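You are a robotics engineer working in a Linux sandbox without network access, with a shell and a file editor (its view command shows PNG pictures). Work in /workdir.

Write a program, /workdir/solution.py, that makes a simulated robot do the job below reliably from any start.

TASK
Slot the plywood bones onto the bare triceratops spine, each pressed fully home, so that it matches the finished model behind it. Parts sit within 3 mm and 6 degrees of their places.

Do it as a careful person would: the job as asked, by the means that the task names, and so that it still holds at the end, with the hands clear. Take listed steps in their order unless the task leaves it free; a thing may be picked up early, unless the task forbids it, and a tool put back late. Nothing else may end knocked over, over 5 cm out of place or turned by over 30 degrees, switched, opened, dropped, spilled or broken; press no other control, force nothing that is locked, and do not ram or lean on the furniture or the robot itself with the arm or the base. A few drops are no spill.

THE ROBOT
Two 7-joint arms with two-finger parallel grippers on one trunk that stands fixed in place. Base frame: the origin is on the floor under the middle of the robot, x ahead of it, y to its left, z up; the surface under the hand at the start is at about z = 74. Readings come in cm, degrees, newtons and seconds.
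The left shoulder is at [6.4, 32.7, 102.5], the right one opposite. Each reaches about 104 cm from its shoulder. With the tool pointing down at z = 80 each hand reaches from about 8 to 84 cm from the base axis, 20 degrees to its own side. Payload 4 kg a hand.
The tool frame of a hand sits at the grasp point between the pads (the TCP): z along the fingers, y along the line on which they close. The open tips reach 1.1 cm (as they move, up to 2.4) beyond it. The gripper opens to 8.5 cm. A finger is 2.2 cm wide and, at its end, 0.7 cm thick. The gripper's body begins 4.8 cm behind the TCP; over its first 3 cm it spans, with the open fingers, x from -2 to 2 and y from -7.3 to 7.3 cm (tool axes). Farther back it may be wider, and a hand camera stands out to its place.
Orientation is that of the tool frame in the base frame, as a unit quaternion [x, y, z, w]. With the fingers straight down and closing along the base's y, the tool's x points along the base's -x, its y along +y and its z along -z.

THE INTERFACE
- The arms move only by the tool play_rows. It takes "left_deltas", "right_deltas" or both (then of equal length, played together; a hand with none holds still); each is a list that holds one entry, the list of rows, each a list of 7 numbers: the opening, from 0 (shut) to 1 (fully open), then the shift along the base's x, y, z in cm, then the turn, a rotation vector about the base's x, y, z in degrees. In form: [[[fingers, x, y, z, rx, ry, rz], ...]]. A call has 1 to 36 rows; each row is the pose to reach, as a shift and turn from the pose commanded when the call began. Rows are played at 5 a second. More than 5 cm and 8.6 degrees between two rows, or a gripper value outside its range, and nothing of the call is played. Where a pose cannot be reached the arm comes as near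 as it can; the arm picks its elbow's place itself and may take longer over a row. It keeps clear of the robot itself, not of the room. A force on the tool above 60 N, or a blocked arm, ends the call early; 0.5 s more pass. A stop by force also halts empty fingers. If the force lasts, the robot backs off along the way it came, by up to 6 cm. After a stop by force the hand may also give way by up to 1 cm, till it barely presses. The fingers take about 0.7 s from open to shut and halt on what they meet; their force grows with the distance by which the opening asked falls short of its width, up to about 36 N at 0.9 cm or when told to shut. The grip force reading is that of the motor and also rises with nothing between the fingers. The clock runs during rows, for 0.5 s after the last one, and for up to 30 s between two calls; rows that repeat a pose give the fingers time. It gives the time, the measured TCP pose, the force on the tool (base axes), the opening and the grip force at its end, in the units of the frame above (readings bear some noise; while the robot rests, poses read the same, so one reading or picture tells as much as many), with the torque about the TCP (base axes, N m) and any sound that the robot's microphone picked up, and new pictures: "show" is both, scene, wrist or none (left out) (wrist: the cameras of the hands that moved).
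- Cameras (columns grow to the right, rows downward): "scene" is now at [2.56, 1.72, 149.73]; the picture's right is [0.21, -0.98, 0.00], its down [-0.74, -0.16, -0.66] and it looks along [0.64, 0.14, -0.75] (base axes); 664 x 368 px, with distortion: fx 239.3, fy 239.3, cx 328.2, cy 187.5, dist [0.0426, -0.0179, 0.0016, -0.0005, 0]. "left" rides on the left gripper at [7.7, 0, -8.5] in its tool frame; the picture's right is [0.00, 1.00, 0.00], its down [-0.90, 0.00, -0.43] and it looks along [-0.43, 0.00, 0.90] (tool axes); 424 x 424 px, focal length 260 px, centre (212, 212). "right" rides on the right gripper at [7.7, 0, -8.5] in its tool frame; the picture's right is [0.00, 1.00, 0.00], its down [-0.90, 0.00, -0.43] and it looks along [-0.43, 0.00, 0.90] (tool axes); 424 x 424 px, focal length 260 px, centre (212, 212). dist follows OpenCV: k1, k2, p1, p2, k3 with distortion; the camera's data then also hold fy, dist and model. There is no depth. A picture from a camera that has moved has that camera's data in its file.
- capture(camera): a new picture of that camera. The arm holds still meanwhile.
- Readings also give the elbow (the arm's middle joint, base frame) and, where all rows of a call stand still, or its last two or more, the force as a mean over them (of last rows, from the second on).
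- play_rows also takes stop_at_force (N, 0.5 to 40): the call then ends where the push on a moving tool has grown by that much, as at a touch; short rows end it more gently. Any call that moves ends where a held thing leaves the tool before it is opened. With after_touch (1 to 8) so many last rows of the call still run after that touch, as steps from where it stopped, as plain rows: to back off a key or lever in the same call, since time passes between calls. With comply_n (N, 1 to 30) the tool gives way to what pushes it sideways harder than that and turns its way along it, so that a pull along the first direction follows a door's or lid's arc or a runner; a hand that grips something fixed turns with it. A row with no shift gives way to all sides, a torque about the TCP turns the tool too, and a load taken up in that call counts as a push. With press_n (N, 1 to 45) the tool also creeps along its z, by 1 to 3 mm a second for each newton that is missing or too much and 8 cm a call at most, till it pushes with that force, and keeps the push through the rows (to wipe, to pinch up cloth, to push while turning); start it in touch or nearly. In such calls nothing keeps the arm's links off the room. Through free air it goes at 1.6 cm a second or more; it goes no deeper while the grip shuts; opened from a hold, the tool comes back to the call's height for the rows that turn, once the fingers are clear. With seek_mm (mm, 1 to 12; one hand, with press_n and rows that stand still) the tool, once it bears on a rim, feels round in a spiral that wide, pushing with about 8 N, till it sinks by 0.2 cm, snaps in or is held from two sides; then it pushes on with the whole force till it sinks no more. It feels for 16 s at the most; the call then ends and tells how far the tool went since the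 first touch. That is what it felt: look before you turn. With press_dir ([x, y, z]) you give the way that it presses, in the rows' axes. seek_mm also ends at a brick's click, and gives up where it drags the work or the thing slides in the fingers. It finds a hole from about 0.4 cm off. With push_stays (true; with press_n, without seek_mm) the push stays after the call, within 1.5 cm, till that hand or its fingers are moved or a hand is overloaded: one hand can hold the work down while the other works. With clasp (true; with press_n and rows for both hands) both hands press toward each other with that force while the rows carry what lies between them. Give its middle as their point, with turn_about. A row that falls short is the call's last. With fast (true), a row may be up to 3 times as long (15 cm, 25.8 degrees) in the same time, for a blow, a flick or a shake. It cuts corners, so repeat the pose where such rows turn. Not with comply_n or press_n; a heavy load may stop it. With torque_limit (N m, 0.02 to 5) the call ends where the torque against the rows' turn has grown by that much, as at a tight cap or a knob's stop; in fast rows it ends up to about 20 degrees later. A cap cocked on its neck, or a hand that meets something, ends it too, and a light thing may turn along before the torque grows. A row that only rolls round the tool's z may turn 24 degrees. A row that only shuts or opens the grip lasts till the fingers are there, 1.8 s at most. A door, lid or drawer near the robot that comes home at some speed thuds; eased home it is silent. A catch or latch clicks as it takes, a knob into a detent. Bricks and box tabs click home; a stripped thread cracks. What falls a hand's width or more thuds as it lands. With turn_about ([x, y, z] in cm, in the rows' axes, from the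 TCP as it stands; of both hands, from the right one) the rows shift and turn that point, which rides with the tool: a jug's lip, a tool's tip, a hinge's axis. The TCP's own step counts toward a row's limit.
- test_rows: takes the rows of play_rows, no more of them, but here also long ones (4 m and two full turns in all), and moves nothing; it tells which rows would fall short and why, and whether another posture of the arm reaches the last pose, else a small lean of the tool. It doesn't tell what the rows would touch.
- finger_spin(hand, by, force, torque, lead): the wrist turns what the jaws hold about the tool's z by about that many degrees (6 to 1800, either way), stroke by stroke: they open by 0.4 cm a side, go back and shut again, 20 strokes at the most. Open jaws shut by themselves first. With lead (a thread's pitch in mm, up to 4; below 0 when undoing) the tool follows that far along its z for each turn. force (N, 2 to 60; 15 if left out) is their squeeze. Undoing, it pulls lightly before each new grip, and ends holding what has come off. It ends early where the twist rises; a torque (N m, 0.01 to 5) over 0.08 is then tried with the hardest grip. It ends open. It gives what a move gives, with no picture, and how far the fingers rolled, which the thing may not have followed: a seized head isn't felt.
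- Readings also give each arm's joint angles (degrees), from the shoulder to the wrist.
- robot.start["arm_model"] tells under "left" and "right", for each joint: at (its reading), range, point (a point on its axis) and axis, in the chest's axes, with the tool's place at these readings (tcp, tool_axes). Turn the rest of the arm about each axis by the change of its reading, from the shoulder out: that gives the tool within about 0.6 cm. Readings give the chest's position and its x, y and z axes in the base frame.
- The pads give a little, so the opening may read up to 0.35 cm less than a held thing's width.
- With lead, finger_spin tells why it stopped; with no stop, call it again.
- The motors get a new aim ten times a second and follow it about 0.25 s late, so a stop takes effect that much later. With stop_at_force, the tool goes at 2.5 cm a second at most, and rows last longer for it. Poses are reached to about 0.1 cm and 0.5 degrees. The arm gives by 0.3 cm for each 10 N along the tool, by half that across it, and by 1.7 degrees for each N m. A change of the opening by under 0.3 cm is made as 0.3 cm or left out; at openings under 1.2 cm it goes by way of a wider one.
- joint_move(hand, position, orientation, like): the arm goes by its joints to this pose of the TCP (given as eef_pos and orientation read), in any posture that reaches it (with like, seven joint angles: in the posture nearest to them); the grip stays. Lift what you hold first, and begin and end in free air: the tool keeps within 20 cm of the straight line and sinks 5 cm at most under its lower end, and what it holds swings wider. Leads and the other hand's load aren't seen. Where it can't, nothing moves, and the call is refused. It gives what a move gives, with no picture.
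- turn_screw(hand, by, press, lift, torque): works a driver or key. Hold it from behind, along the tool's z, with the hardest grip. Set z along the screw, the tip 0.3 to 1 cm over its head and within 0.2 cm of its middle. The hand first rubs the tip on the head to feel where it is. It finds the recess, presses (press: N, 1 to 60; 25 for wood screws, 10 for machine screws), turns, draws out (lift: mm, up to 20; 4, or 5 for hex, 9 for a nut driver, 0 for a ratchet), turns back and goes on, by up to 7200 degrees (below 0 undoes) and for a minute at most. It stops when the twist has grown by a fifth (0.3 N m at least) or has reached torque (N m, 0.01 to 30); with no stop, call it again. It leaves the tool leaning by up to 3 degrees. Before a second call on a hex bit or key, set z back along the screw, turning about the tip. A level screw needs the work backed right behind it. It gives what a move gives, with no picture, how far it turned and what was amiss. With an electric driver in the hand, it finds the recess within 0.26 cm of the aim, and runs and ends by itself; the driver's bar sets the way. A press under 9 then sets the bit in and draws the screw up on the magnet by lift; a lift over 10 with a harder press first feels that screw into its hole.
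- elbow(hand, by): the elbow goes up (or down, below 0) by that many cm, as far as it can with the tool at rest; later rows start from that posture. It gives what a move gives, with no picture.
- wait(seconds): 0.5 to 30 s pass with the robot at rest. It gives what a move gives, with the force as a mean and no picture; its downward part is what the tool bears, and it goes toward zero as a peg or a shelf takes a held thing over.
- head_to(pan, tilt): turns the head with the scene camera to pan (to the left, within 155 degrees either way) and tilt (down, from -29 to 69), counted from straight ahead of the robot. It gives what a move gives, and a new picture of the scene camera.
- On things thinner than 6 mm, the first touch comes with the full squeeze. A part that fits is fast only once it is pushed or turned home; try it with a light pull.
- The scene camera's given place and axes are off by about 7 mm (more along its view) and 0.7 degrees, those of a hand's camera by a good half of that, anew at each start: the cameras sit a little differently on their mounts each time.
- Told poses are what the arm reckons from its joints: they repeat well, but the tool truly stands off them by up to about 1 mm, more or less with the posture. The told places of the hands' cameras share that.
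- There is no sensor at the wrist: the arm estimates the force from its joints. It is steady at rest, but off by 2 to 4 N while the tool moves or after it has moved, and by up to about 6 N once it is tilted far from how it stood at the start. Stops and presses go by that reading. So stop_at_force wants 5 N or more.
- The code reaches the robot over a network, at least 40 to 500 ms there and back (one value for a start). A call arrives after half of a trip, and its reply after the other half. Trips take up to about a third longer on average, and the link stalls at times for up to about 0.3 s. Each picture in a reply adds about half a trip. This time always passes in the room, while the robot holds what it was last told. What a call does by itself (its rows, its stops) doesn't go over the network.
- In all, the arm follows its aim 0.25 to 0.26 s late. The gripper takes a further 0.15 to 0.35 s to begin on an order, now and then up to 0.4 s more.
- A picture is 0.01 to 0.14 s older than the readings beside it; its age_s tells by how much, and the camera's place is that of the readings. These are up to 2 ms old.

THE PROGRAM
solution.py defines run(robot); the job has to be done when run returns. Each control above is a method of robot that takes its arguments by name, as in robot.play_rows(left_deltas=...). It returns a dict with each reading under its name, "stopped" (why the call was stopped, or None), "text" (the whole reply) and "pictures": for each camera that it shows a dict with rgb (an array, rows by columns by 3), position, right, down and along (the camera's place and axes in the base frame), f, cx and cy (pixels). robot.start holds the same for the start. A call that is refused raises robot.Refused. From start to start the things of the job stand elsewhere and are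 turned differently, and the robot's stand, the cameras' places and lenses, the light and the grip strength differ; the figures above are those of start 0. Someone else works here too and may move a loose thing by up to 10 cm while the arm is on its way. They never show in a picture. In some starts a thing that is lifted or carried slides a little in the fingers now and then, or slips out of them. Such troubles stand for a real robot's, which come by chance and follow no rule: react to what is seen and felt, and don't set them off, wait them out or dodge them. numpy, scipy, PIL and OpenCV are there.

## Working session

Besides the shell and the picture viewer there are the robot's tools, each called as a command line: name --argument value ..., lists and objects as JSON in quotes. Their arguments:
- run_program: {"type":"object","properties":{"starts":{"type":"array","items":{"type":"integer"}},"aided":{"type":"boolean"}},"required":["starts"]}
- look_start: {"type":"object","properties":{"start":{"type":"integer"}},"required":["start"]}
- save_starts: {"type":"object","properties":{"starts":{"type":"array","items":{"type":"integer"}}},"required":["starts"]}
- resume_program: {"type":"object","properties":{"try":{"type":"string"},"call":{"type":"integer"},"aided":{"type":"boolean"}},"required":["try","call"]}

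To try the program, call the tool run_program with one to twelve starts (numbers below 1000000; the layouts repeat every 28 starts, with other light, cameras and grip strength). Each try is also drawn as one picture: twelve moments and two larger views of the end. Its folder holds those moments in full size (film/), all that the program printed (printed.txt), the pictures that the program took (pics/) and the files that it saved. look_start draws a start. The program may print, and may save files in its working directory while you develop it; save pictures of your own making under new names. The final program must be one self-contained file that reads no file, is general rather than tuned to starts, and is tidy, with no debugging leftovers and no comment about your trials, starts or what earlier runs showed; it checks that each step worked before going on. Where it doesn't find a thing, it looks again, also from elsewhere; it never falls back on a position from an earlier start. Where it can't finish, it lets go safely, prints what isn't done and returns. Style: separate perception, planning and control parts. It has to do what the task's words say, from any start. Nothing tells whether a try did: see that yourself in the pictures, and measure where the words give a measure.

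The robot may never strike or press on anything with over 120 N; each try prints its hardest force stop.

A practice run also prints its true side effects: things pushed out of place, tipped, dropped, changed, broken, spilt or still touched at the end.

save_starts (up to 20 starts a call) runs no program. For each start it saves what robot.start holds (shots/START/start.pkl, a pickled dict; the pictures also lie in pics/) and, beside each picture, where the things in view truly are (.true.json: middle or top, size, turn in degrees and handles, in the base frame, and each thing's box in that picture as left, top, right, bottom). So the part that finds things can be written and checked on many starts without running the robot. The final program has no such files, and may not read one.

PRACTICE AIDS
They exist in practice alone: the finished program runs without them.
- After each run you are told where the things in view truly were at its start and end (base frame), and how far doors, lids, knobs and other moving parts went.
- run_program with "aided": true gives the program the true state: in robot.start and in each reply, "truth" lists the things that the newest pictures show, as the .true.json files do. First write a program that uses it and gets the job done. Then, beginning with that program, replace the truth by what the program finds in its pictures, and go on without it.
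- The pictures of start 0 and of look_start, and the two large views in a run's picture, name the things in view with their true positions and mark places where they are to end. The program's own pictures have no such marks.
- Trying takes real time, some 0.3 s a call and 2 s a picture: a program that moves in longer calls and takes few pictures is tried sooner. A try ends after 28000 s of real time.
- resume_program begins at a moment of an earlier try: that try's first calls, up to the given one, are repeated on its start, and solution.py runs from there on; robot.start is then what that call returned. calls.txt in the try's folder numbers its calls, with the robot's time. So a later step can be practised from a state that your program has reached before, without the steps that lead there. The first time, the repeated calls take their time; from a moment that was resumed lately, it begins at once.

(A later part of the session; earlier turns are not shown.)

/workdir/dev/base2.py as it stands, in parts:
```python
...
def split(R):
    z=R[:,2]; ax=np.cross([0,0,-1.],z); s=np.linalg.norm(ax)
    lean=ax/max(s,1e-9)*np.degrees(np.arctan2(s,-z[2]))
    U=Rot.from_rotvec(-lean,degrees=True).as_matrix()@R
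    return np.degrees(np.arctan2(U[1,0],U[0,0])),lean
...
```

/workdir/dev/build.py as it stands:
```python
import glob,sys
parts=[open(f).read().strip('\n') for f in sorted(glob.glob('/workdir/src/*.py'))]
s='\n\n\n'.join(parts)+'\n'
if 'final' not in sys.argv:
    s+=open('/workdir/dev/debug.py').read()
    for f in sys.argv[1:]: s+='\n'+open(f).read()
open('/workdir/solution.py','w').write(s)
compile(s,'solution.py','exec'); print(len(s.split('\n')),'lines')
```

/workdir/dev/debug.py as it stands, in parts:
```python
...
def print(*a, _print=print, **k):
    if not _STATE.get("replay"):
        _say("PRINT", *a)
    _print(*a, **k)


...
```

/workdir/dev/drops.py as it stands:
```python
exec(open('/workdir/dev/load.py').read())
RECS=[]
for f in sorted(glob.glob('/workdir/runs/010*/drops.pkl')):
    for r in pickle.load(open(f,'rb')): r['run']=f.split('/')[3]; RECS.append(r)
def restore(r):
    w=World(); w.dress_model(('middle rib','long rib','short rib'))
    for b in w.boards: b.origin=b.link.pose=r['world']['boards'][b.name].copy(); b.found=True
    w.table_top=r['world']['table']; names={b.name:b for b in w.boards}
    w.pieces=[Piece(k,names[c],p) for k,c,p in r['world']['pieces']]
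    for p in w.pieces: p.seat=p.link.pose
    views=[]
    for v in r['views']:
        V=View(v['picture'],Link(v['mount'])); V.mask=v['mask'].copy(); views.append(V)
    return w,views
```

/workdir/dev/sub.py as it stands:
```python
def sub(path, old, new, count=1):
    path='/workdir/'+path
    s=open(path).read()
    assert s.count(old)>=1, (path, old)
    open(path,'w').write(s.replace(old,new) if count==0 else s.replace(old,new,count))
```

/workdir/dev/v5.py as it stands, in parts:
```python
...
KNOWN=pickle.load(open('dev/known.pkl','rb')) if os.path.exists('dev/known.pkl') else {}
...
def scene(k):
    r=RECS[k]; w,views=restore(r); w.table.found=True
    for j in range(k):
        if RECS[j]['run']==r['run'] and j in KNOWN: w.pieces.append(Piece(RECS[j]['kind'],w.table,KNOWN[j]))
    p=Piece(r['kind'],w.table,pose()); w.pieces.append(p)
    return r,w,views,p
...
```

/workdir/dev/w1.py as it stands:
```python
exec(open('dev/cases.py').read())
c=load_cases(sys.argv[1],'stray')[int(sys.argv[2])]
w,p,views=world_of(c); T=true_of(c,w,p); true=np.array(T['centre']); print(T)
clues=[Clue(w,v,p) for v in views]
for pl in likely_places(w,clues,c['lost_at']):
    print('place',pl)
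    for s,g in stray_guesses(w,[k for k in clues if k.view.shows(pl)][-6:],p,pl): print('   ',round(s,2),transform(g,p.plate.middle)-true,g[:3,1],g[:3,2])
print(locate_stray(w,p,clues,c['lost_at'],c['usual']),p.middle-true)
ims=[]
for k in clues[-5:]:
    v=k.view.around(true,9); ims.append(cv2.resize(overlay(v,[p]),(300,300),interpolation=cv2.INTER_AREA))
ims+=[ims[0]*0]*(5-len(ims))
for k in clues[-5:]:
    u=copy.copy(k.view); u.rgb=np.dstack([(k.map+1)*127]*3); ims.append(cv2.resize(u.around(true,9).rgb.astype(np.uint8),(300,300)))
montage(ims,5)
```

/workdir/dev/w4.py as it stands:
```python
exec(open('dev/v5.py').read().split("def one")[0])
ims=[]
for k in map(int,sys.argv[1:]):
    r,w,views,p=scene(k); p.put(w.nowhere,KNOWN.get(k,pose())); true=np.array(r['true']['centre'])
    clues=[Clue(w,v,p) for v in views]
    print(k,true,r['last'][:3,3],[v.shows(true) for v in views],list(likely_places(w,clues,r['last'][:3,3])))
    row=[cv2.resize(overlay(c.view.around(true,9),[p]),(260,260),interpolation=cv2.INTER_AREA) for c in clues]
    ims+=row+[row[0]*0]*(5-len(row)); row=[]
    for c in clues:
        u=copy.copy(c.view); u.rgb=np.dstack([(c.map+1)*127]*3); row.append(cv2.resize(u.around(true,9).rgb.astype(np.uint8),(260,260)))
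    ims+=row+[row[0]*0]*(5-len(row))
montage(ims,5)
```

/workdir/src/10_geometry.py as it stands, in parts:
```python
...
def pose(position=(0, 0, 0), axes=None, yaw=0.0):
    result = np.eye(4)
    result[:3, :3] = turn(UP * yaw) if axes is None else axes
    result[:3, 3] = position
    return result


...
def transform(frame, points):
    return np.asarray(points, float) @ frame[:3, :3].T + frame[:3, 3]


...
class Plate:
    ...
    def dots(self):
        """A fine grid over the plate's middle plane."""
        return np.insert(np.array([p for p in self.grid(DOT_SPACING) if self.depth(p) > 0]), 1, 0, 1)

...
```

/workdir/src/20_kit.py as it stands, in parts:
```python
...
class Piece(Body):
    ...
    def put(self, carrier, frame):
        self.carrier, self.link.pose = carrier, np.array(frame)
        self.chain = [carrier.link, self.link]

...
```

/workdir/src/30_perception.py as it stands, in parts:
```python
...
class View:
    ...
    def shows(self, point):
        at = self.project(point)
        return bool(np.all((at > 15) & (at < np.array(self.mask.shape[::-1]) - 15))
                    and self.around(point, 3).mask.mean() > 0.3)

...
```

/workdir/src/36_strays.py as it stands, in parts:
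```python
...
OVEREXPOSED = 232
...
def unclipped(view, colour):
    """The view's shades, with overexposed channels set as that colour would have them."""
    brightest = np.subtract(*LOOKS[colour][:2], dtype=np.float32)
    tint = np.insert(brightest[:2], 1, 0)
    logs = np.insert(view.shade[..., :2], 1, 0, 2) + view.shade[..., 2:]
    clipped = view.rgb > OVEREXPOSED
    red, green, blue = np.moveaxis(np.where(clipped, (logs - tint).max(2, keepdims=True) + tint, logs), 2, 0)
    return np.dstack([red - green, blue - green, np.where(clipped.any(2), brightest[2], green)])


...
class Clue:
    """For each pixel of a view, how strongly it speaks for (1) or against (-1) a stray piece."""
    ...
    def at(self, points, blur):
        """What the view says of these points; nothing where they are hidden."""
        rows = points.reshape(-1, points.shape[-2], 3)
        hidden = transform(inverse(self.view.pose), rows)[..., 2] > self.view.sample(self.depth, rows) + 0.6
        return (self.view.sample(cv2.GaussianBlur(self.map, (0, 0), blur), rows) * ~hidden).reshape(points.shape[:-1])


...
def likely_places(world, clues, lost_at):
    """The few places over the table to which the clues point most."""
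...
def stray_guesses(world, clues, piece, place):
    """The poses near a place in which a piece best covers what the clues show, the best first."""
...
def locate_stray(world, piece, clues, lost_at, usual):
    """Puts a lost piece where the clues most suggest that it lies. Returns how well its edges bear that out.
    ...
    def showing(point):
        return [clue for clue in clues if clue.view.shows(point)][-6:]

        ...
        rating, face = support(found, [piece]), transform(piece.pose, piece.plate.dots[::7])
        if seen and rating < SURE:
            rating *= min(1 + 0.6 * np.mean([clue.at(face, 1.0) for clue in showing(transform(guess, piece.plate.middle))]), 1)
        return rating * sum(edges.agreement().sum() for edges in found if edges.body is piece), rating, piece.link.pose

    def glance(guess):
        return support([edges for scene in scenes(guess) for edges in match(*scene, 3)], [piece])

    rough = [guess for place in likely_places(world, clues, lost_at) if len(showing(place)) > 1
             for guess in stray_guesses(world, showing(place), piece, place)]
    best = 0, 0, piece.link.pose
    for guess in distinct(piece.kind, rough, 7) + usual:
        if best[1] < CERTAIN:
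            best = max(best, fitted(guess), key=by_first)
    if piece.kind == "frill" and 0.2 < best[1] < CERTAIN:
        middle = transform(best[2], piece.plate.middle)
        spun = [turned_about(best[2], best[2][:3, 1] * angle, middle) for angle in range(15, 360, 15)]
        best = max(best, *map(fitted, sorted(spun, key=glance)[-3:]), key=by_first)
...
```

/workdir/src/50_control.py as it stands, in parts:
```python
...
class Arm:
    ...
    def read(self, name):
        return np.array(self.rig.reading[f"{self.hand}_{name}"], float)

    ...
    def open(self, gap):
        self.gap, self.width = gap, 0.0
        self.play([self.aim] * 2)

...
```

```bash
cd /workdir && sed -n '554,625p;807,860p' runs/011_start41/trace.txt | cut -c1-190; ls runs/011_start41 runs/011_start41/film
```

```text
> take  long rib
  > sight  left bone holder [73.8 33.7 84. ]
    #195 t559 l 16r [73.78 33.75 96.03] F [-0.9 -1.3  0. ] gap 8.51 [10, 59, 6, 29, 15, 92, -91] 
    #196 capture {'camera': 'left'}
    > locate  bone holder  
      fit [0.75] slack [-0.  0. -0. -0. -0. -0.]
      bone holder [68.97 29.27 73.99] -95.1 ERR [ 0.07 -0.03] -0.1
      = True cpu 0.5
    =  cpu 0.5
  > pinch  left [73.8 33.8 84. ]
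    #197 t562 l 2r [73.78 33.75 96.05] F [-0.9 -1.2  0. ] gap 1.95 [10, 59, 6, 29, 16, 92, -91] 
    #198 t568 l 21r [73.69 33.86 83.96] F [ 0.5 -0.1  0.2] gap 1.95 [10, 63, 6, 44, 15, 75, -96] 
    #199 t570 l 2r [73.7  33.86 83.99] F [ 0.4 -0.1  0.2] gap 0.61 [10, 62, 6, 44, 15, 75, -96] 
    = True cpu 0.0
  #200 t572 l 5r [73.76 33.84 85.5 ] F [ 0.3 -1.3 -0.8] gap 0.61 [10, 62, 6, 42, 15, 77, -96] 
  holds long rib left tilt 20 tool in piece [0.6  0.   9.35] pad 2.2
> hover  left long rib
  #201 t578 l 24r [ 63.92   0.48 100.76] F [0.9 0.1 0.5] gap 0.61 [22, 39, -20, 63, 23, 62, -30] 
  > watch  left long rib
    #202 t579 r 5r [ 66.16 -12.37  96.74] F [-1.8  0.5  1.5] gap 8.51 [-6, 48, -12, 64, -38, 71, -48] 
  #203 capture {'camera': 'left'}
  #204 capture {'camera': 'right'}
  > gauge  long rib  
    fit [0.64] slack [ 0.04  0.06  0.01  0.04 -0.04 -0.02]
    spine [64.29 -0.45 73.98] -103.6 ERR [-0.01 -0.15] -0.6
    grip [ 0.07  0.   -0.02  0.02  0.04  0.05] mounted [-0.1  0.   0. ] [-0.1  0.   0.1]
    piece off seat [-0.01  0.08 11.11  0.11  0.01  0.16]
    = True cpu 2.0
  #205 t587 l 17r [63.97  0.55 92.52] F [-0.4 -0.6  1.5] gap 0.61 [23, 42, -18, 72, 25, 50, -34] 
> insert  left long rib
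  #206 capture {'camera': 'left'}
  #207 capture {'camera': 'right'}
  > gauge  long rib  
    fit [0.64] slack [ 0.09  0.08  0.01  0.03 -0.03  0.01]
    spine [64.25 -0.47 73.97] -103.7 ERR [-0.05 -0.17] -0.7
    grip [ 0.11  0.01 -0.03  0.02 -0.27  0.11] mounted [-0.  -0.   0.1] [-0.2  0.   0.1]
    piece off seat [-0.05 -0.01  2.83  0.1  -0.33  0.26]
    = True cpu 2.3
  #208 t594 l 16r [63.91  0.48 91.09] F [-0.4 -0.3  1.7] gap 0.61 [23, 43, -17, 74, 25, 47, -35] STOP stopped in row 13 (left hand): the force on the tool changed by as much as was asked; th
  #209 t596 l 4r [63.88  0.59 92.43] F [ 0.   0.1 -0.5] gap 0.61 [23, 42, -17, 74, 25, 48, -34] 
  #210 capture {'camera': 'left'}
  #211 capture {'camera': 'right'}
  > gauge  long rib  
    fit [0.64] slack [ 0.08  0.1   0.    0.03 -0.03  0.01]
    spine [64.25 -0.45 74.  ] -103.7 ERR [-0.05 -0.15] -0.7
    grip [ 0.11  0.   -0.05  0.03 -0.2   0.18] mounted [-0.1  0.   0.1] [-0.1  0.   0.1]
    piece off seat [ 0.01 -0.03  2.74  0.06  0.29  0.  ]
    = True cpu 2.5
  #212 t602 l 16r [63.92  0.54 91.08] F [-0.6  0.2  1.5] gap 0.61 [23, 43, -17, 75, 25, 46, -34] STOP stopped in row 12 (left hand): the force on the tool changed by as much as was asked; th
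  #213 t604 l 4r [63.91  0.62 92.48] F [-0.5 -1.2 -0.7] gap 0.61 [23, 42, -17, 73, 24, 50, -33] 
  #214 capture {'camera': 'left'}
  #215 capture {'camera': 'right'}
  > gauge  long rib  
    fit [0.62] slack [ 0.09  0.09 -0.    0.02 -0.03  0.01]
    spine [64.25 -0.45 73.99] -103.7 ERR [-0.05 -0.15] -0.7
    grip [ 0.11  0.01 -0.05 -0.   -0.18  0.23] mounted [-0.1 -0.   0.1] [-0.1 -0.   0.1]
    piece off seat [ 0.03 -0.04  2.78 -0.13 -0.28  0.1 ]
    = True cpu 2.4
  #216 t610 l 16r [63.9   0.54 91.05] F [0.  0.4 2.3] gap 0.61 [23, 43, -16, 74, 25, 48, -34] STOP stopped in row 12 (left hand): the force on the tool changed by as much as was asked; the c
  #217 t612 l 4r [63.83  0.57 92.47] F [0.7 0.4 0. ] gap 0.61 [23, 42, -17, 73, 24, 50, -33] 
  #218 capture {'camera': 'left'}
  #219 capture {'camera': 'right'}
  > gauge  long rib  
    fit [0.63] slack [ 0.08  0.1   0.01  0.02 -0.04  0.  ]
    spine [64.25 -0.44 73.99] -103.7 ERR [-0.05 -0.14] -0.7
    grip [ 0.12  0.01 -0.04  0.01 -0.3   0.27] mounted [-0.  -0.   0.1] [-0.2  0.   0.1]
    piece off seat [ 0.09  0.01  2.77 -0.14 -0.38  0.14]
    = True cpu 2.5
  #220 t619 l 16r [63.91  0.63 90.99] F [ 0.3 -0.7  2.1] gap 0.61 [23, 43, -16, 75, 25, 46, -34] STOP stopped in row 12 (left hand): the force on the tool changed by as much as was asked; th
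  #221 t620 l 5r [63.91  0.64 92.48] F [ 0.3 -0.7  0.5] gap 0.61 [23, 42, -17, 73, 24, 49, -33] 
  TROUBLE it does not go into its slot
PRINT long rib: it does not go into its slot
> take  short rib
  > sight  left bone holder [64.9 33.6 81.2]
    #289 t773 l 17r [64.83 33.74 93.67] F [-1.  -1.3 -0.5] gap 8.48 [22, 45, 21, 66, 11, 72, -95] 
    #290 capture {'camera': 'left'}
    > locate  bone holder  
      fit [0.74] slack [-0.    0.   -0.01 -0.01  0.    0.  ]
      bone holder [68.93 29.21 73.98] -95.1 ERR [ 0.03 -0.09] -0.1
      = True cpu 0.4
    =  cpu 0.4
  > pinch  left [64.9 33.6 81.1]
    #291 t776 l 2r [64.83 33.73 93.67] F [-1.  -1.2 -0.5] gap 1.95 [22, 45, 21, 66, 11, 72, -95] 
    #292 t783 l 21r [64.8  33.67 81.09] F [ 0.3 -1.4  0.9] gap 1.95 [22, 54, 20, 74, 11, 56, -101] 
    #293 t784 l 2r [64.79 33.67 81.09] F [ 0.5 -1.1  0.9] gap 0.61 [22, 54, 20, 74, 11, 56, -101] 
    = True cpu 0.0
  #294 t786 l 5r [64.78 33.64 82.63] F [ 0.  -0.9 -0.9] gap 0.61 [22, 53, 20, 73, 11, 58, -100] 
  holds short rib left tilt 25 tool in piece [0.82 0.   6.47] pad 1.9
> hover  left short rib
  #295 t792 l 24r [62.95 -2.04 97.97] F [ 0.4 -0.3  1.2] gap 0.61 [31, 37, -9, 73, 20, 49, -33] 
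  > watch  left short rib
    #296 t793 r 3r [ 65.54 -14.98  96.49] F [-2.   0.3  1.5] gap 8.51 [-9, 48, -12, 66, -37, 72, -46] 
  #297 capture {'camera': 'left'}
  #298 capture {'camera': 'right'}
  > gauge  short rib  
    fit [0.63] slack [ 0.04  0.05  0.01  0.04 -0.03 -0.01]
    spine [64.3  -0.44 73.98] -103.7 ERR [-0.   -0.14] -0.7
    grip [ 0.05 -0.    0.06  0.02  0.18  0.01] mounted [-0.1  0.   0. ] [-0.1 -0.   0.1]
    piece off seat [ 0.1  -0.05  8.51  0.13  0.02 -0.12]
    = True cpu 2.2
  #299 t801 l 17r [63.14 -2.21 92.89] F [ 0.1 -0.8  7.8] gap 0.61 [32, 39, -7, 78, 21, 40, -36] 
  TROUBLE it met something on its way down
PRINT short rib: it met something on its way down
> recover 
  > get_clear  left
    #300 t804 l 9r [63.02 -2.13 97.2 ] F [ 0.   0.6 -0.1] gap 0.61 [31, 37, -8, 73, 19, 48, -33] 
    #301 t806 l 7r [61.82 -1.85 99.94] F [0.2 0.  1. ] gap 0.61 [31, 34, -9, 73, 19, 51, -33] 
  > get_clear  right
> hover  left short rib
  #302 t808 l 3r [63.04 -2.08 97.95] F [-0.2  0.   0.3] gap 0.61 [32, 37, -8, 72, 19, 50, -33] 
  > watch  left short rib
    #303 t809 r 3r [ 65.53 -14.98  96.49] F [-2.2  0.4  0.3] gap 8.51 [-9, 48, -12, 66, -37, 72, -46] 
  #304 capture {'camera': 'left'}
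  #305 capture {'camera': 'right'}
  > gauge  short rib  
    fit [0.62] slack [ 0.05  0.04  0.    0.04 -0.04 -0.02]
    spine [64.31 -0.45 73.98] -103.7 ERR [ 0.01 -0.15] -0.7
    grip [ 0.04 -0.01  0.05  0.03  0.29  0.02] mounted [-0.  0.  0.] [-0.1 -0.   0.1]
    piece off seat [ 0.04 -0.05  8.51 -0.34  0.02  0.38]
    = True cpu 2.2
  #306 t817 l 17r [63.24 -2.27 92.92] F [-0.1 -1.3  1.7] gap 0.61 [32, 40, -6, 77, 21, 42, -36] STOP stopped in row 17 (left hand): the force on the tool changed by as much as was asked; the
  TROUBLE it met something on its way down
PRINT short rib: it met something on its way down
> recover 
  > get_clear  left
    #307 t820 l 9r [63.25 -2.26 97.88] F [-0.1 -0.5 -0.8] gap 0.61 [32, 37, -8, 72, 19, 49, -33] 
runs/011_start41:
calls.txt
film
film.png
log.pkl
pics
printed.txt
solution.py
trace.txt

runs/011_start41/film:
00_0s.png
01_40s.png
02_91s.png
03_159s.png
04_225s.png
05_340s.png
06_485s.png
07_677s.png
08_891s.png
09_1106s.png
10_1298s.png
11_1513s.png
```

View /workdir/runs/011_start41/film.png

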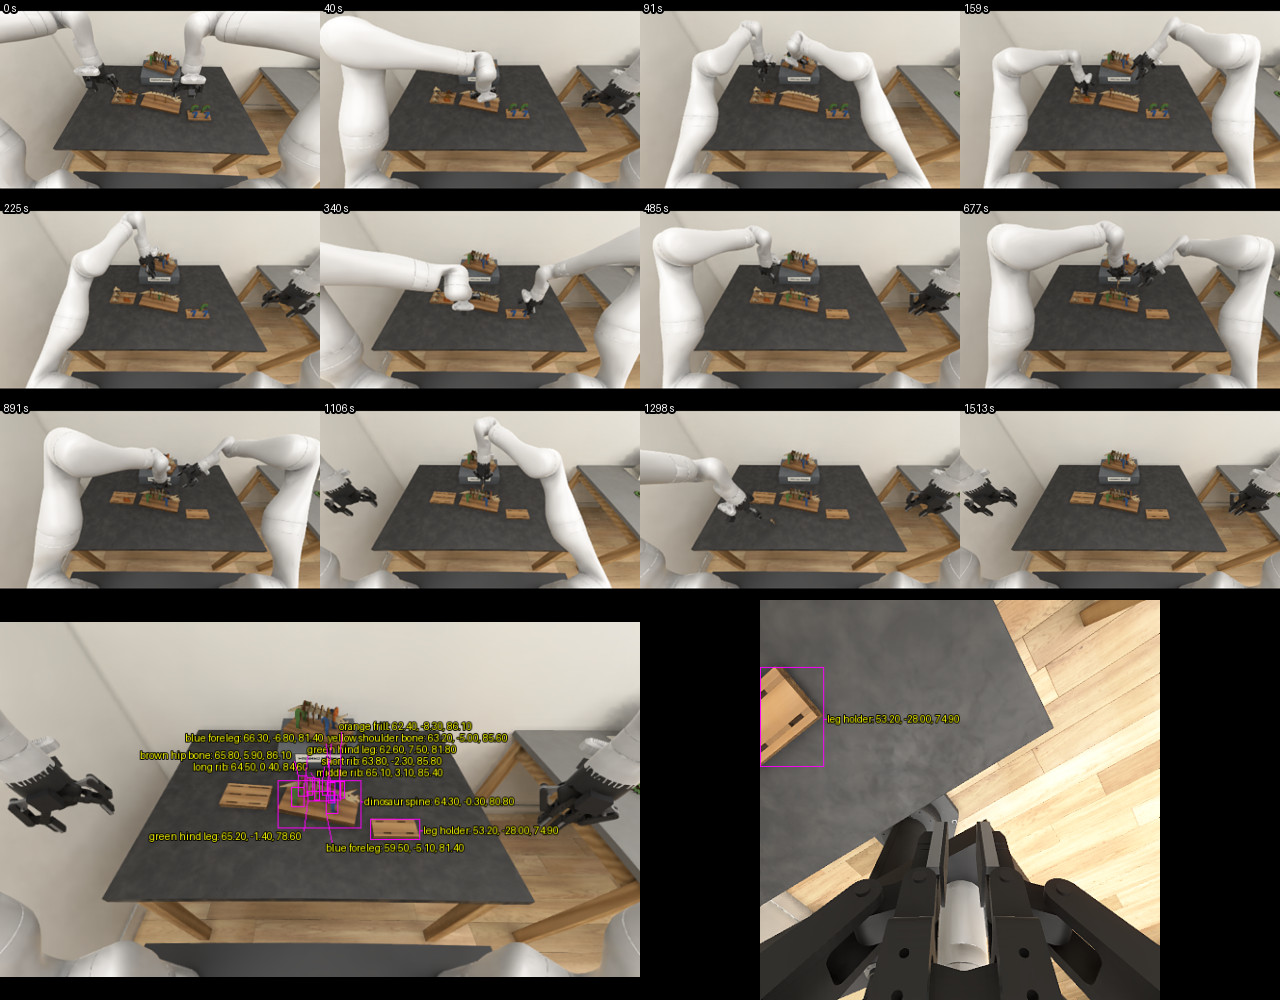

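```bash
cd /workdir && export OMP_NUM_THREADS=1 OPENBLAS_NUM_THREADS=1 && cat dev/load.py | head -40; python3 - <<'E'
exec(open('dev/sub.py').read())
sub('src/36_strays.py','''    clipped = view.rgb > OVEREXPOSED
    red, green, blue = np.moveaxis(np.where(clipped, (logs - tint).max(2, keepdims=True) + tint, logs), 2, 0)
    return np.dstack([red - green, blue - green, np.where(clipped.any(2), brightest[2], green)])''',
'''    clipped = (view.rgb > OVEREXPOSED) & (colour not in ("rim", "brown"))
    red, green, blue = np.moveaxis(np.where(clipped, (logs - tint).max(2, keepdims=True) + tint, logs), 2, 0)
    return np.dstack([red - green, blue - green, np.where(clipped.any(2), brightest[2], green)])''')
E
python3 dev/build.py && python3 dev/w1.py 011_start30 1 && NS="(3,5)" python3 dev/v5.py 10 56 35 33
```

```text
import glob,sys,pickle,time
for f in sorted(glob.glob('/workdir/src/[0-8]*.py')):
    exec(compile(open(f).read(),f,'exec'))
np.set_printoptions(suppress=True,linewidth=200,precision=2)
def overlay(v,bodies):
    label,_=render(v,bodies)
    im=cv2.resize(v.rgb.astype(np.uint8)[:,:,::-1],None,fx=FINE,fy=FINE,interpolation=cv2.INTER_CUBIC)
    e=(label!=np.roll(label,1,0))|(label!=np.roll(label,1,1))
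    im[e]=(255,255,0)
    m=cv2.resize(v.mask,None,fx=FINE,fy=FINE,interpolation=cv2.INTER_NEAREST)
    im[(m!=np.roll(m,1,0))|(m!=np.roll(m,1,1))]=(0,0,255)
    return im
def montage(ims,nc,path='v/o.png',scale=1):
    ims=[cv2.resize(i,None,fx=scale,fy=scale,interpolation=cv2.INTER_AREA) for i in ims]
    H=max(i.shape[0] for i in ims);W=max(i.shape[1] for i in ims)
    ims=[np.pad(i,((0,H-i.shape[0]),(0,W-i.shape[1]),(0,0))) for i in ims]
    while len(ims)%nc: ims.append(np.zeros_like(ims[0]))
    cv2.imwrite(path,np.vstack([np.hstack(ims[i:i+nc]) for i in range(0,len(ims),nc)]))
def eef(L,h): return pose(L[h+'_eef_pos'],Rotation.from_quat(L[h+'_orientation']).as_matrix())
2673 lines
{'name': 'yellow shoulder bone', 'centre': [68.5, 29.9, 76.1], 'size': [0.6, 9.0, 5.3], 'yaw': 25.0, 'tilt': 90, 'foot_top_z': [75.8, 76.4]}
place [68.  30.  76.2]
    4.63 [-0.1  0.1  0.1] [0. 0. 1.] [ 0.95 -0.31  0.  ]
    4.04 [-0.35  0.09  1.11] [-0.37  0.07  0.93] [ 0.88 -0.31  0.37]
    2.59 [-0.49  0.15  0.36] [ 0.14 -0.27  0.95] [-0.29  0.91  0.3 ]
    2.47 [-0.44  0.28 -0.03] [ 0.07 -0.06  1.  ] [-0.78 -0.63  0.01]
place [66.4 35.6 74.6]
    4.6 [-0.05  0.19  0.04] [-0.01 -0.03  1.  ] [ 0.96 -0.29  0.01]
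    3.36 [-0.47  0.36  1.24] [-0.63  0.14  0.76] [ 0.74 -0.17  0.65]
    2.51 [-0.78  0.49  0.56] [ 0.18 -0.23  0.96] [-0.35  0.89  0.28]
    2.33 [-0.66  0.57  0.45] [0.25 0.06 0.97] [-0.78 -0.57  0.24]
    2.23 [-1.13  2.08 -0.3 ] [0. 0. 1.] [-0.95 -0.31  0.  ]
place [64.  25.2 76.2]
    4.73 [-0.1   0.17  0.1 ] [0. 0. 1.] [ 0.95 -0.31  0.  ]
    3.99 [-0.35  0.09  1.11] [-0.35  0.06  0.94] [ 0.89 -0.31  0.35]
    2.66 [-0.49  0.25  0.02] [ 0.1  -0.05  0.99] [-0.3   0.95  0.08]
    2.55 [-0.36  0.33  0.08] [0.15 0.06 0.99] [-0.77 -0.62  0.15]
    2.39 [-2.43 -1.25  0.08] [0.05 0.01 1.  ] [-0.23 -0.97  0.02]
0.7308114719692688 [-0.1   0.07  0.02]
10 long rib      | 0.21  3.3 -161  7s | 0.15  3.5 -165  9s
56 hind leg      | 0.02 19.1  -88  1s | 0.21  2.1   -8 11s
35 hip bone      | 0.42  0.1    1  6s | 0.41  0.1    0  9s
33 foreleg       | 0.85  0.1   -1  6s | 0.86  4.9    0  7s
```

```bash
cd /workdir && export OMP_NUM_THREADS=1 OPENBLAS_NUM_THREADS=1 && python3 dev/w4.py 10 56
```

```text
10 [56.6 -3.7 80.9] [56.85 -3.32 95.76] [True, True, True, True, True] [array([56.6, -2.6, 77.8]), array([80.6, -1. , 81.8]), array([79.8,  6.2, 81.8])]
56 [68.7 -9.8 79.1] [67.15 -2.23 96.36] [True, True, True, True, True] [array([69.8, -9.4, 78.6]), array([62.6, 18.6, 88.2]), array([60.2, 24.2, 75.4])]
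```

View /workdir/v/o.png

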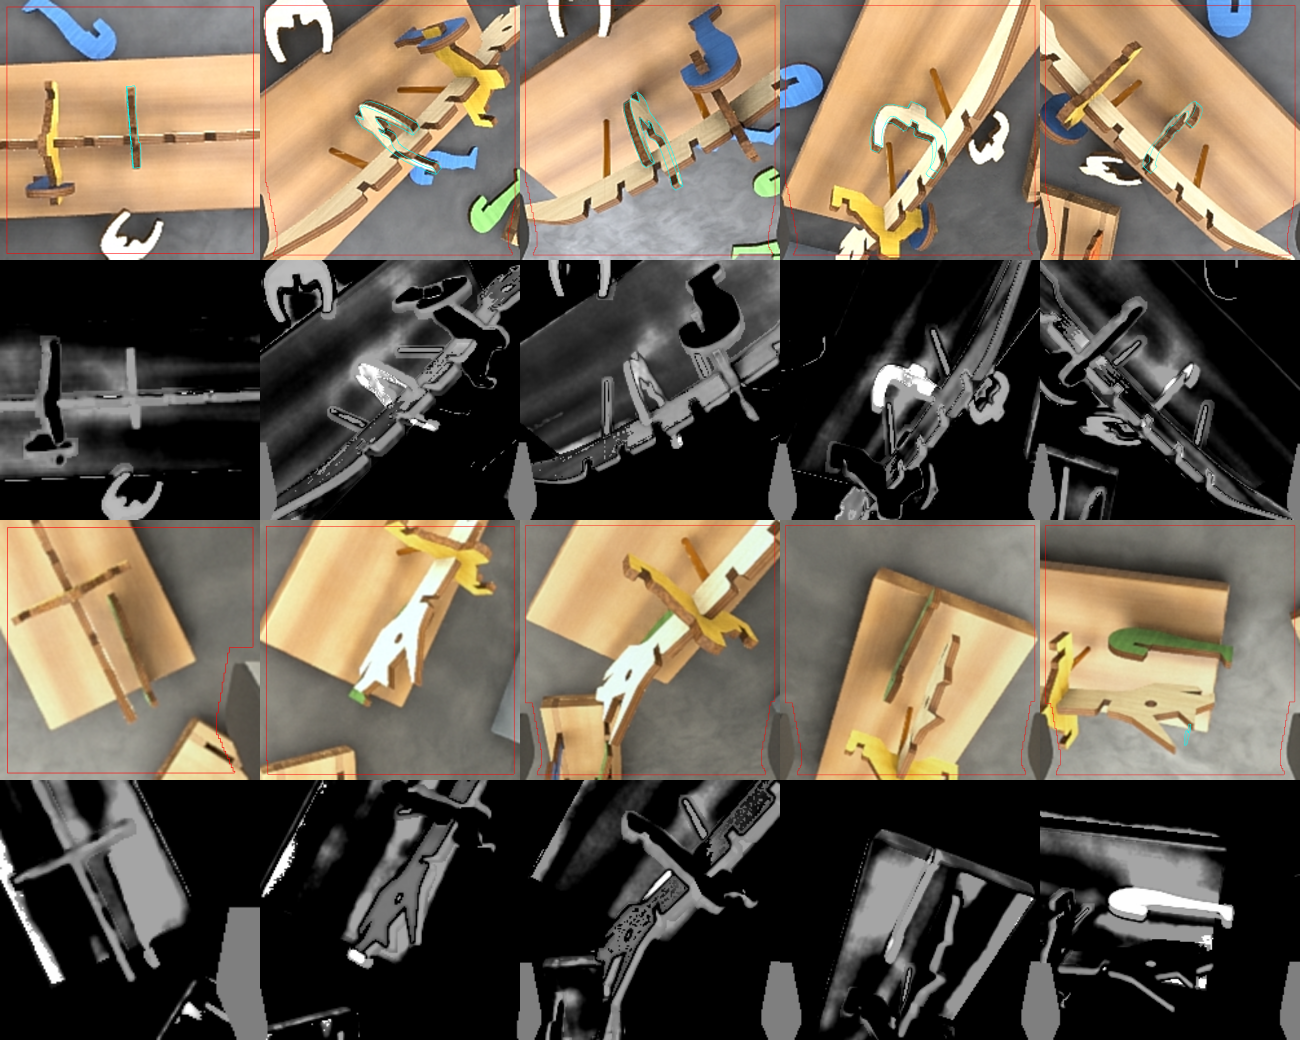

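```bash
cd /workdir && export OMP_NUM_THREADS=1 OPENBLAS_NUM_THREADS=1 && cat > dev/w5.py <<'E'
exec(open('dev/v5.py').read().split("def one")[0])
k=int(sys.argv[1])
r,w,views,p=scene(k); p.put(w.nowhere,KNOWN.get(k,pose())); true=np.array(r['true']['centre'])
print('known',p.middle-true,p.pose[:3,1],p.pose[:3,2])
clues=[Clue(w,v,p) for v in views]
face=transform(p.pose,p.plate.dots[::7]); print([c.at(face,1.0).mean() for c in clues])
for pl in likely_places(w,clues,r['last'][:3,3]):
    print('place',pl)
    for s,g in stray_guesses(w,[k for k in clues if k.view.shows(pl)][-6:],p,pl): print('   ',round(s,2),transform(g,p.plate.middle)-true,g[:3,1],g[:3,2])
print(locate_stray(w,p,clues,r['last'][:3,3],[KNOWN[k]]),p.middle-true)
E
python3 dev/w5.py 10
```

```text
known [-0.17 -0.05 -0.03] [-1.   -0.08  0.  ] [-0.02  0.25 -0.97]
[np.float32(0.23010154), np.float32(0.49018648), np.float32(0.19452201), np.float32(0.60651654), np.float32(0.21942441)]
place [56.6 -2.6 77.8]
    0.7 [-0.07  0.21 -0.33] [-0.99 -0.09  0.05] [-0.07  0.28 -0.96]
    0.56 [ 0.68  0.51 -0.78] [-0.93  0.11  0.36] [-0.33  0.24 -0.91]
    0.5 [0.07 0.14 0.09] [-0.99 -0.09  0.15] [-0.17  0.64 -0.75]
    0.48 [ 0.05 -0.24 -0.48] [ 0.99  0.12 -0.09] [-0.06 -0.28 -0.96]
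    0.45 [ 1.16  0.54 -1.3 ] [-0.73 -0.52  0.45] [-0.64  0.29 -0.71]
place [80.6 -1.  81.8]
    0.79 [23.73  1.62 -0.02] [0.91 0.02 0.41] [ 0.04  0.99 -0.13]
    0.77 [23.37  0.98  0.53] [0.9  0.01 0.43] [-0.15  0.95  0.29]
    0.76 [24.64  4.83 -0.93] [-1.   -0.05 -0.02] [ 0.02 -0.81  0.59]
    0.75 [24.13  0.99  0.12] [-0.97  0.03 -0.24] [ 0.18  0.76 -0.62]
    0.72 [23.94  4.32 -0.25] [0.94 0.03 0.35] [ 0.11 -0.97 -0.23]
place [79.8  6.2 81.8]
    0.77 [22.62  9.09  1.3 ] [0. 0. 1.] [ 0.5   0.87 -0.  ]
    0.76 [23.87  9.52 -0.31] [ 0.9  -0.02  0.44] [ 0.28  0.8  -0.53]
    0.74 [24.47  9.96  0.36] [-0.99 -0.02 -0.11] [ 0.06  0.71 -0.7 ]
    0.74 [24.57  4.89 -0.87] [-1.   -0.07 -0.04] [ 0.03 -0.82  0.57]
    0.7 [24.45  9.42 -0.53] [ 0.95 -0.07  0.29] [ 0.12  0.98 -0.13]
0.7899644468265938 [-0.17 -0.05 -0.03]
```

```bash
cd /workdir && export OMP_NUM_THREADS=1 OPENBLAS_NUM_THREADS=1 && python3 - <<'E'
exec(open('dev/sub.py').read())
sub('src/36_strays.py','''    rough = [guess for place in likely_places(world, clues, lost_at) if len(showing(place)) > 1
             for guess in stray_guesses(world, showing(place), piece, place)]''',
'''    rough = [(score / (2 + rank), guess) for rank, place in enumerate(likely_places(world, clues, lost_at))
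             if len(showing(place)) > 1 for score, guess in stray_guesses(world, showing(place), piece, place)]''')
E
(NS="(3,5)" timeout 570 python3 dev/v5.py > /tmp/v5.txt 2>&1; awk -F'|' '{split($2,a," "); split($3,b," "); if (a[1]<0.45||b[1]<0.45||a[2]>0.5||b[2]>0.5) print}' /tmp/v5.txt; wc -l /tmp/v5.txt)
```

```text
 0 hip bone      | 0.00 108.0  -90  0s | 0.00 108.0  -90  0s
 4 frill         | 0.32  0.4   90 11s | 0.66  0.1    1 14s
17 middle rib    | 0.37 20.8   15  7s | 0.16 14.3  -64 13s
33 foreleg       | 0.85  0.1   -1  6s | 0.86  4.9    0  7s
35 hip bone      | 0.42  0.1    1  6s | 0.41  0.1    0  9s
42 frill         | 0.20  1.4   52 13s | 0.66  0.1    1  9s
48 frill         | 0.41  0.1   48 16s | 0.72  0.1    0 12s
56 hind leg      | 0.02 19.1  -88  1s | 0.21  2.1   -8 11s
59 frill         | 0.30  0.6   92 16s | 0.58  0.2    0 25s
60 /tmp/v5.txt
```

```bash
cd /workdir && grep -n "> press" -A9 runs/011_start44/trace.txt | grep -v "^--" | cut -c1-170 | sed -n 1,75p; grep -c "heard: snap" runs/01[01]*/trace.txt
```

```text
141:  > press right 
142-    #38 t126 r 2r [ 65.3  -15.08  89.66] F [-2.6 -0.1 10.4] gap 0.61 [2, 44, -17, 72, 0, 56, 53] 
143-    #39 t127 r 2r [ 65.31 -15.11  89.58] F [-2.9  0.2 15. ] gap 0.61 [3, 44, -15, 72, -1, 55, 54]  heard: snap
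144-  #40 t129 r 5r [ 65.31 -15.11  89.58] F [-0.5  1.3  1.7] gap 0.61 [3, 44, -15, 72, -1, 55, 54] 
145-> release  right hip bone
146-  #41 t131 r 2r [ 65.31 -15.11  89.57] F [-0.9  1.   1. ] gap 1.48 [3, 44, -15, 72, -1, 55, 54] 
147-  > withdraw  right
148-    #42 t133 r 6r [ 65.3  -15.16  94.17] F [ 0.6  1.  -1.9] gap 1.48 [3, 42, -15, 68, -2, 62, 53] 
149-  #43 capture {'camera': 'left'}
150-  > gauge_seated  hip bone 
195:  > press left 
196-    #60 t181 l 2r [ 55.27 -10.31  89.16] F [0.6 0.4 8.8] gap 0.61 [28, 62, -46, 44, 40, 85, 56] 
197-    #61 t182 l 2r [ 55.27 -10.31  89.15] F [-1.   2.1 15.5] gap 0.61 [28, 62, -46, 44, 40, 84, 56] 
198-    #62 t183 l 2r [ 55.27 -10.3   89.14] F [-1.6  2.1 21.7] gap 0.61 [28, 62, -46, 45, 40, 84, 56] 
199-    #63 t184 l 2r [ 55.24 -10.29  89.05] F [-4.   3.1 26.6] gap 0.61 [27, 62, -46, 45, 40, 84, 56]  heard: snap
200-  #64 t186 l 8r [ 55.24 -10.29  89.05] F [ 0.9 -1.5  1.5] gap 0.61 [27, 62, -46, 45, 39, 84, 56] 
201-> release  left shoulder bone
202-  #65 t188 l 2r [ 55.23 -10.29  89.04] F [ 1.  -1.4  0.9] gap 1.48 [27, 62, -46, 45, 39, 84, 56] 
203-  > withdraw  left
204-    #66 t190 l 7r [ 55.27 -10.28  93.87] F [ 1.1 -1.5  0.7] gap 1.48 [29, 60, -45, 39, 38, 90, 58] 
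251:  > press right 
252-    #83 t242 r 2r [ 65.91 -18.81  85.57] F [-2.4  0.3 11. ] gap 0.61 [19, 51, 13, 64, -10, 66, -31] 
253-    #84 t244 r 2r [ 65.9  -18.82  85.4 ] F [-2.8  0.2 16. ] gap 0.61 [19, 51, 13, 64, -10, 66, -31]  heard: snap
254-  #85 t245 r 4r [ 65.89 -18.82  85.41] F [0.  1.6 2.5] gap 0.61 [19, 51, 13, 64, -10, 66, -31] 
255-> release  right hind leg
256-  #86 t247 r 2r [ 65.88 -18.82  85.4 ] F [-0.3  1.   1. ] gap 1.48 [19, 51, 13, 64, -10, 66, -31] 
257-  > withdraw  right
258-    #87 t249 r 9r [ 65.88 -18.81  94.02] F [-0.2  0.2 -2.2] gap 1.48 [19, 46, 13, 56, -9, 78, -32] 
259-  #88 capture {'camera': 'left'}
260-  > gauge_seated  hind leg 
385:  > press left 
386-    #137 t418 l 2r [ 68.58 -12.4   87.91] F [-0.9  0.5  8.7] gap 0.61 [36, 61, -6, 40, 11, 61, -18] 
387-    #138 t419 l 2r [ 68.62 -12.42  87.78] F [-2.4  2.  12.8] gap 0.61 [36, 61, -6, 40, 11, 61, -18] 
388-    #139 t420 l 2r [ 68.61 -12.42  87.77] F [-3.3  3.2 17.8] gap 0.61 [36, 61, -6, 41, 12, 60, -18] 
389-    #140 t421 l 2r [ 68.6  -12.42  87.75] F [-5.5  4.2 22.7] gap 0.61 [36, 60, -6, 42, 12, 59, -18] 
390-    #141 t423 l 2r [ 68.59 -12.41  87.74] F [-5.2  4.5 26.4] gap 0.61 [36, 60, -6, 43, 12, 58, -18] 
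391-    #142 t424 l 2r [ 68.65 -12.44  87.45] F [-4.6  3.5 28.2] gap 0.61 [36, 60, -6, 44, 12, 57, -19] 
392-    #143 t425 l 2r [ 68.69 -12.47  87.13] F [-4.2  2.5 29.7] gap 0.61 [36, 60, -6, 44, 12, 56, -19] 
393-    #144 t426 l 2r [ 68.69 -12.46  87.12] F [-4.1  3.1 33.5] gap 0.61 [36, 60, -6, 44, 12, 56, -19] 
394-    #145 t428 l 2r [ 68.68 -12.43  87.18] F [-2.3  0.2  2.6] gap 0.61 [36, 60, -6, 45, 12, 56, -19] STOP stopped in row 2 (left hand): the arm was blocked (hand on so
464:  > press right 
465-    #168 t505 r 2r [ 68.91 -12.5   85.48] F [-1.7  1.4  5.8] gap 0.61 [27, 60, 27, 46, -24, 78, -31] 
466-    #169 t506 r 2r [ 68.92 -12.48  85.47] F [-1.6  0.8 11.6] gap 0.61 [27, 60, 27, 47, -24, 78, -31] 
467-    #170 t507 r 2r [ 68.92 -12.48  85.43] F [-4.2  1.  18.2] gap 0.61 [27, 60, 27, 47, -24, 78, -31] 
468-    #171 t508 r 2r [ 68.89 -12.49  85.3 ] F [-4.4  1.  22.9] gap 0.61 [27, 60, 27, 47, -24, 77, -31]  heard: snap
469-  #172 t510 r 8r [ 68.89 -12.49  85.32] F [-0.8  1.7  1.3] gap 0.61 [27, 60, 27, 48, -24, 77, -31] 
470-> release  right hind leg
471-  #173 t512 r 2r [ 68.88 -12.51  85.3 ] F [-1.   1.8 -1.1] gap 1.48 [27, 59, 27, 48, -24, 77, -30] 
472-  > withdraw  right
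473-    #174 t514 r 9r [ 68.86 -12.54  93.95] F [-0.4  0.5 -2.2] gap 1.48 [25, 56, 27, 38, -23, 89, -33] 
518:  > press right 
519-    #190 t559 r 2r [ 52.02 -12.57  84.95] F [-2.9  0.3 10. ] gap 0.61 [38, 39, 23, 92, -18, 52, -32] 
520-    #191 t560 r 2r [ 52.01 -12.58  84.83] F [-5.4  0.1 17. ] gap 0.61 [38, 39, 23, 92, -18, 52, -32]  heard: snap
521-  #192 t562 r 4r [ 52.01 -12.59  84.85] F [0.7 1.9 0.5] gap 0.61 [38, 39, 23, 92, -18, 52, -32] 
522-> release  right foreleg
523-  #193 t563 r 2r [ 51.99 -12.59  84.85] F [0.6 0.8 0.4] gap 1.48 [38, 39, 23, 93, -18, 52, -32] 
524-  > withdraw  right
525-    #194 t566 r 9r [ 51.99 -12.59  94.05] F [ 0.5  0.7 -2.5] gap 1.48 [39, 32, 24, 85, -15, 65, -36] 
526-  #195 capture {'camera': 'left'}
527-  > gauge_seated  foreleg 
571:  > press right 
572-    #211 t616 r 2r [54.93 -6.2  85.  ] F [-4.1  0.3 12.5] gap 0.61 [40, 45, 20, 79, -17, 60, -40] 
573-    #212 t618 r 2r [54.91 -6.21 84.9 ] F [-4.8 -2.  18.8] gap 0.61 [40, 45, 20, 79, -17, 59, -40]  heard: snap
574-  #213 t619 r 5r [54.92 -6.21 84.93] F [0.2 0.7 3.2] gap 0.61 [40, 45, 20, 79, -17, 60, -40] 
575-> release  right foreleg
576-  #214 t621 r 2r [54.9  -6.21 84.93] F [-1.3  1.1  1.9] gap 1.48 [40, 45, 20, 79, -17, 59, -40] 
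577-  > withdraw  right
578-    #215 t623 r 9r [54.92 -6.19 94.01] F [-0.5  0.7 -4.4] gap 1.48 [40, 39, 22, 72, -14, 71, -42] 
579-  #216 capture {'camera': 'left'}
580-  > gauge_seated  foreleg 
624:  > press right 
625-    #232 t670 r 2r [ 62.6  -14.24  89.76] F [-3.   0.7  8.6] gap 0.61 [1, 39, -11, 86, -21, 43, 72] 
626-    #233 t671 r 2r [ 62.6  -14.28  89.68] F [-5.1 -0.8 15.9] gap 0.61 [1, 39, -11, 87, -21, 43, 72]  heard: snap
627-  #234 t673 r 4r [ 62.6  -14.28  89.68] F [-0.7  2.3  1.3] gap 0.61 [1, 39, -11, 87, -21, 43, 72] 
628-> release  right middle rib
runs/011_start30/trace.txt:7
runs/011_start33/trace.txt:10
runs/011_start36/trace.txt:9
runs/011_start38/trace.txt:10
runs/011_start41/trace.txt:9
runs/011_start44/trace.txt:10
```

```bash
cd /workdir && export OMP_NUM_THREADS=1 OPENBLAS_NUM_THREADS=1 && python3 dev/w5.py 17; python3 dev/w4.py 17 35
```

```text
known [-0.09 -0.02 -0.1 ] [-0.2  -0.98  0.  ] [-0.82  0.16 -0.55]
[np.float32(0.25357035), np.float32(0.2368297), np.float32(0.06245349), np.float32(0.29063195), np.float32(0.6126318)]
place [65.8  3.4 77.8]
    0.95 [ 0.5   1.2  -2.27] [ 0.08 -0.05  1.  ] [-0.95 -0.31  0.06]
    0.92 [ 0.37  0.86 -1.85] [-0.09  0.29  0.95] [-0.99 -0.14 -0.06]
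    0.86 [ 0.44  0.86 -1.37] [-0.15 -0.55  0.82] [-0.94 -0.18 -0.3 ]
    0.81 [ 0.04  0.19 -0.55] [-0.14 -0.95  0.26] [-0.93  0.04 -0.36]
    0.81 [ 0.26 -0.02 -2.13] [0.08 0.1  0.99] [-0.22  0.97 -0.08]
place [61.  -9.4 86.6]
    0.43 [ -5.53 -12.09   5.69] [ 0.84 -0.37  0.4 ] [-0.55 -0.62  0.56]
    0.37 [ -5.48 -11.74   5.76] [-0.84  0.46 -0.29] [0.01 0.54 0.84]
    0.37 [ -5.75 -12.27   6.01] [ 0.96 -0.25  0.14] [-0.26 -0.54  0.8 ]
    0.33 [ -5.7  -12.95   6.46] [ 1.   -0.01  0.02] [0.01 0.93 0.36]
    0.32 [ -5.62 -12.8    5.39] [ 0.82 -0.33  0.47] [-0.05  0.78  0.63]
place [ 55.4 -11.   76.2]
    0.4 [-10.51 -11.16  -0.64] [-1.   -0.03  0.05] [-0.   -0.78 -0.63]
    0.36 [-10.49 -11.67  -0.67] [-1.    0.01  0.02] [-0.    0.83 -0.56]
    0.31 [-10.25 -10.94  -0.29] [ 1.   -0.08  0.02] [ 0.06  0.52 -0.85]
    0.27 [-10.51 -12.1   -1.69] [ 1.    0.01 -0.03] [ 0.03 -0.41  0.91]
    0.25 [-10.5 -11.8  -1.8] [ 1.   -0.01 -0.03] [ 0.03 -0.03  1.  ]
0.6820952789467499 [-0.08 -0.01 -0.1 ]
17 [67.1  2.8 79.2] [65.02  3.06 94.98] [True, True, True, True, True] [array([65.8,  3.4, 77.8]), array([61. , -9.4, 86.6]), array([ 55.4, -11. ,  76.2])]
35 [64.9 19.  76.6] [65.51 12.41 94.18] [True, True, True, True, True] [array([64.8, 19.2, 76.2]), array([72. , 12.8, 77. ]), array([66.4, 13.6, 74.6])]
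```

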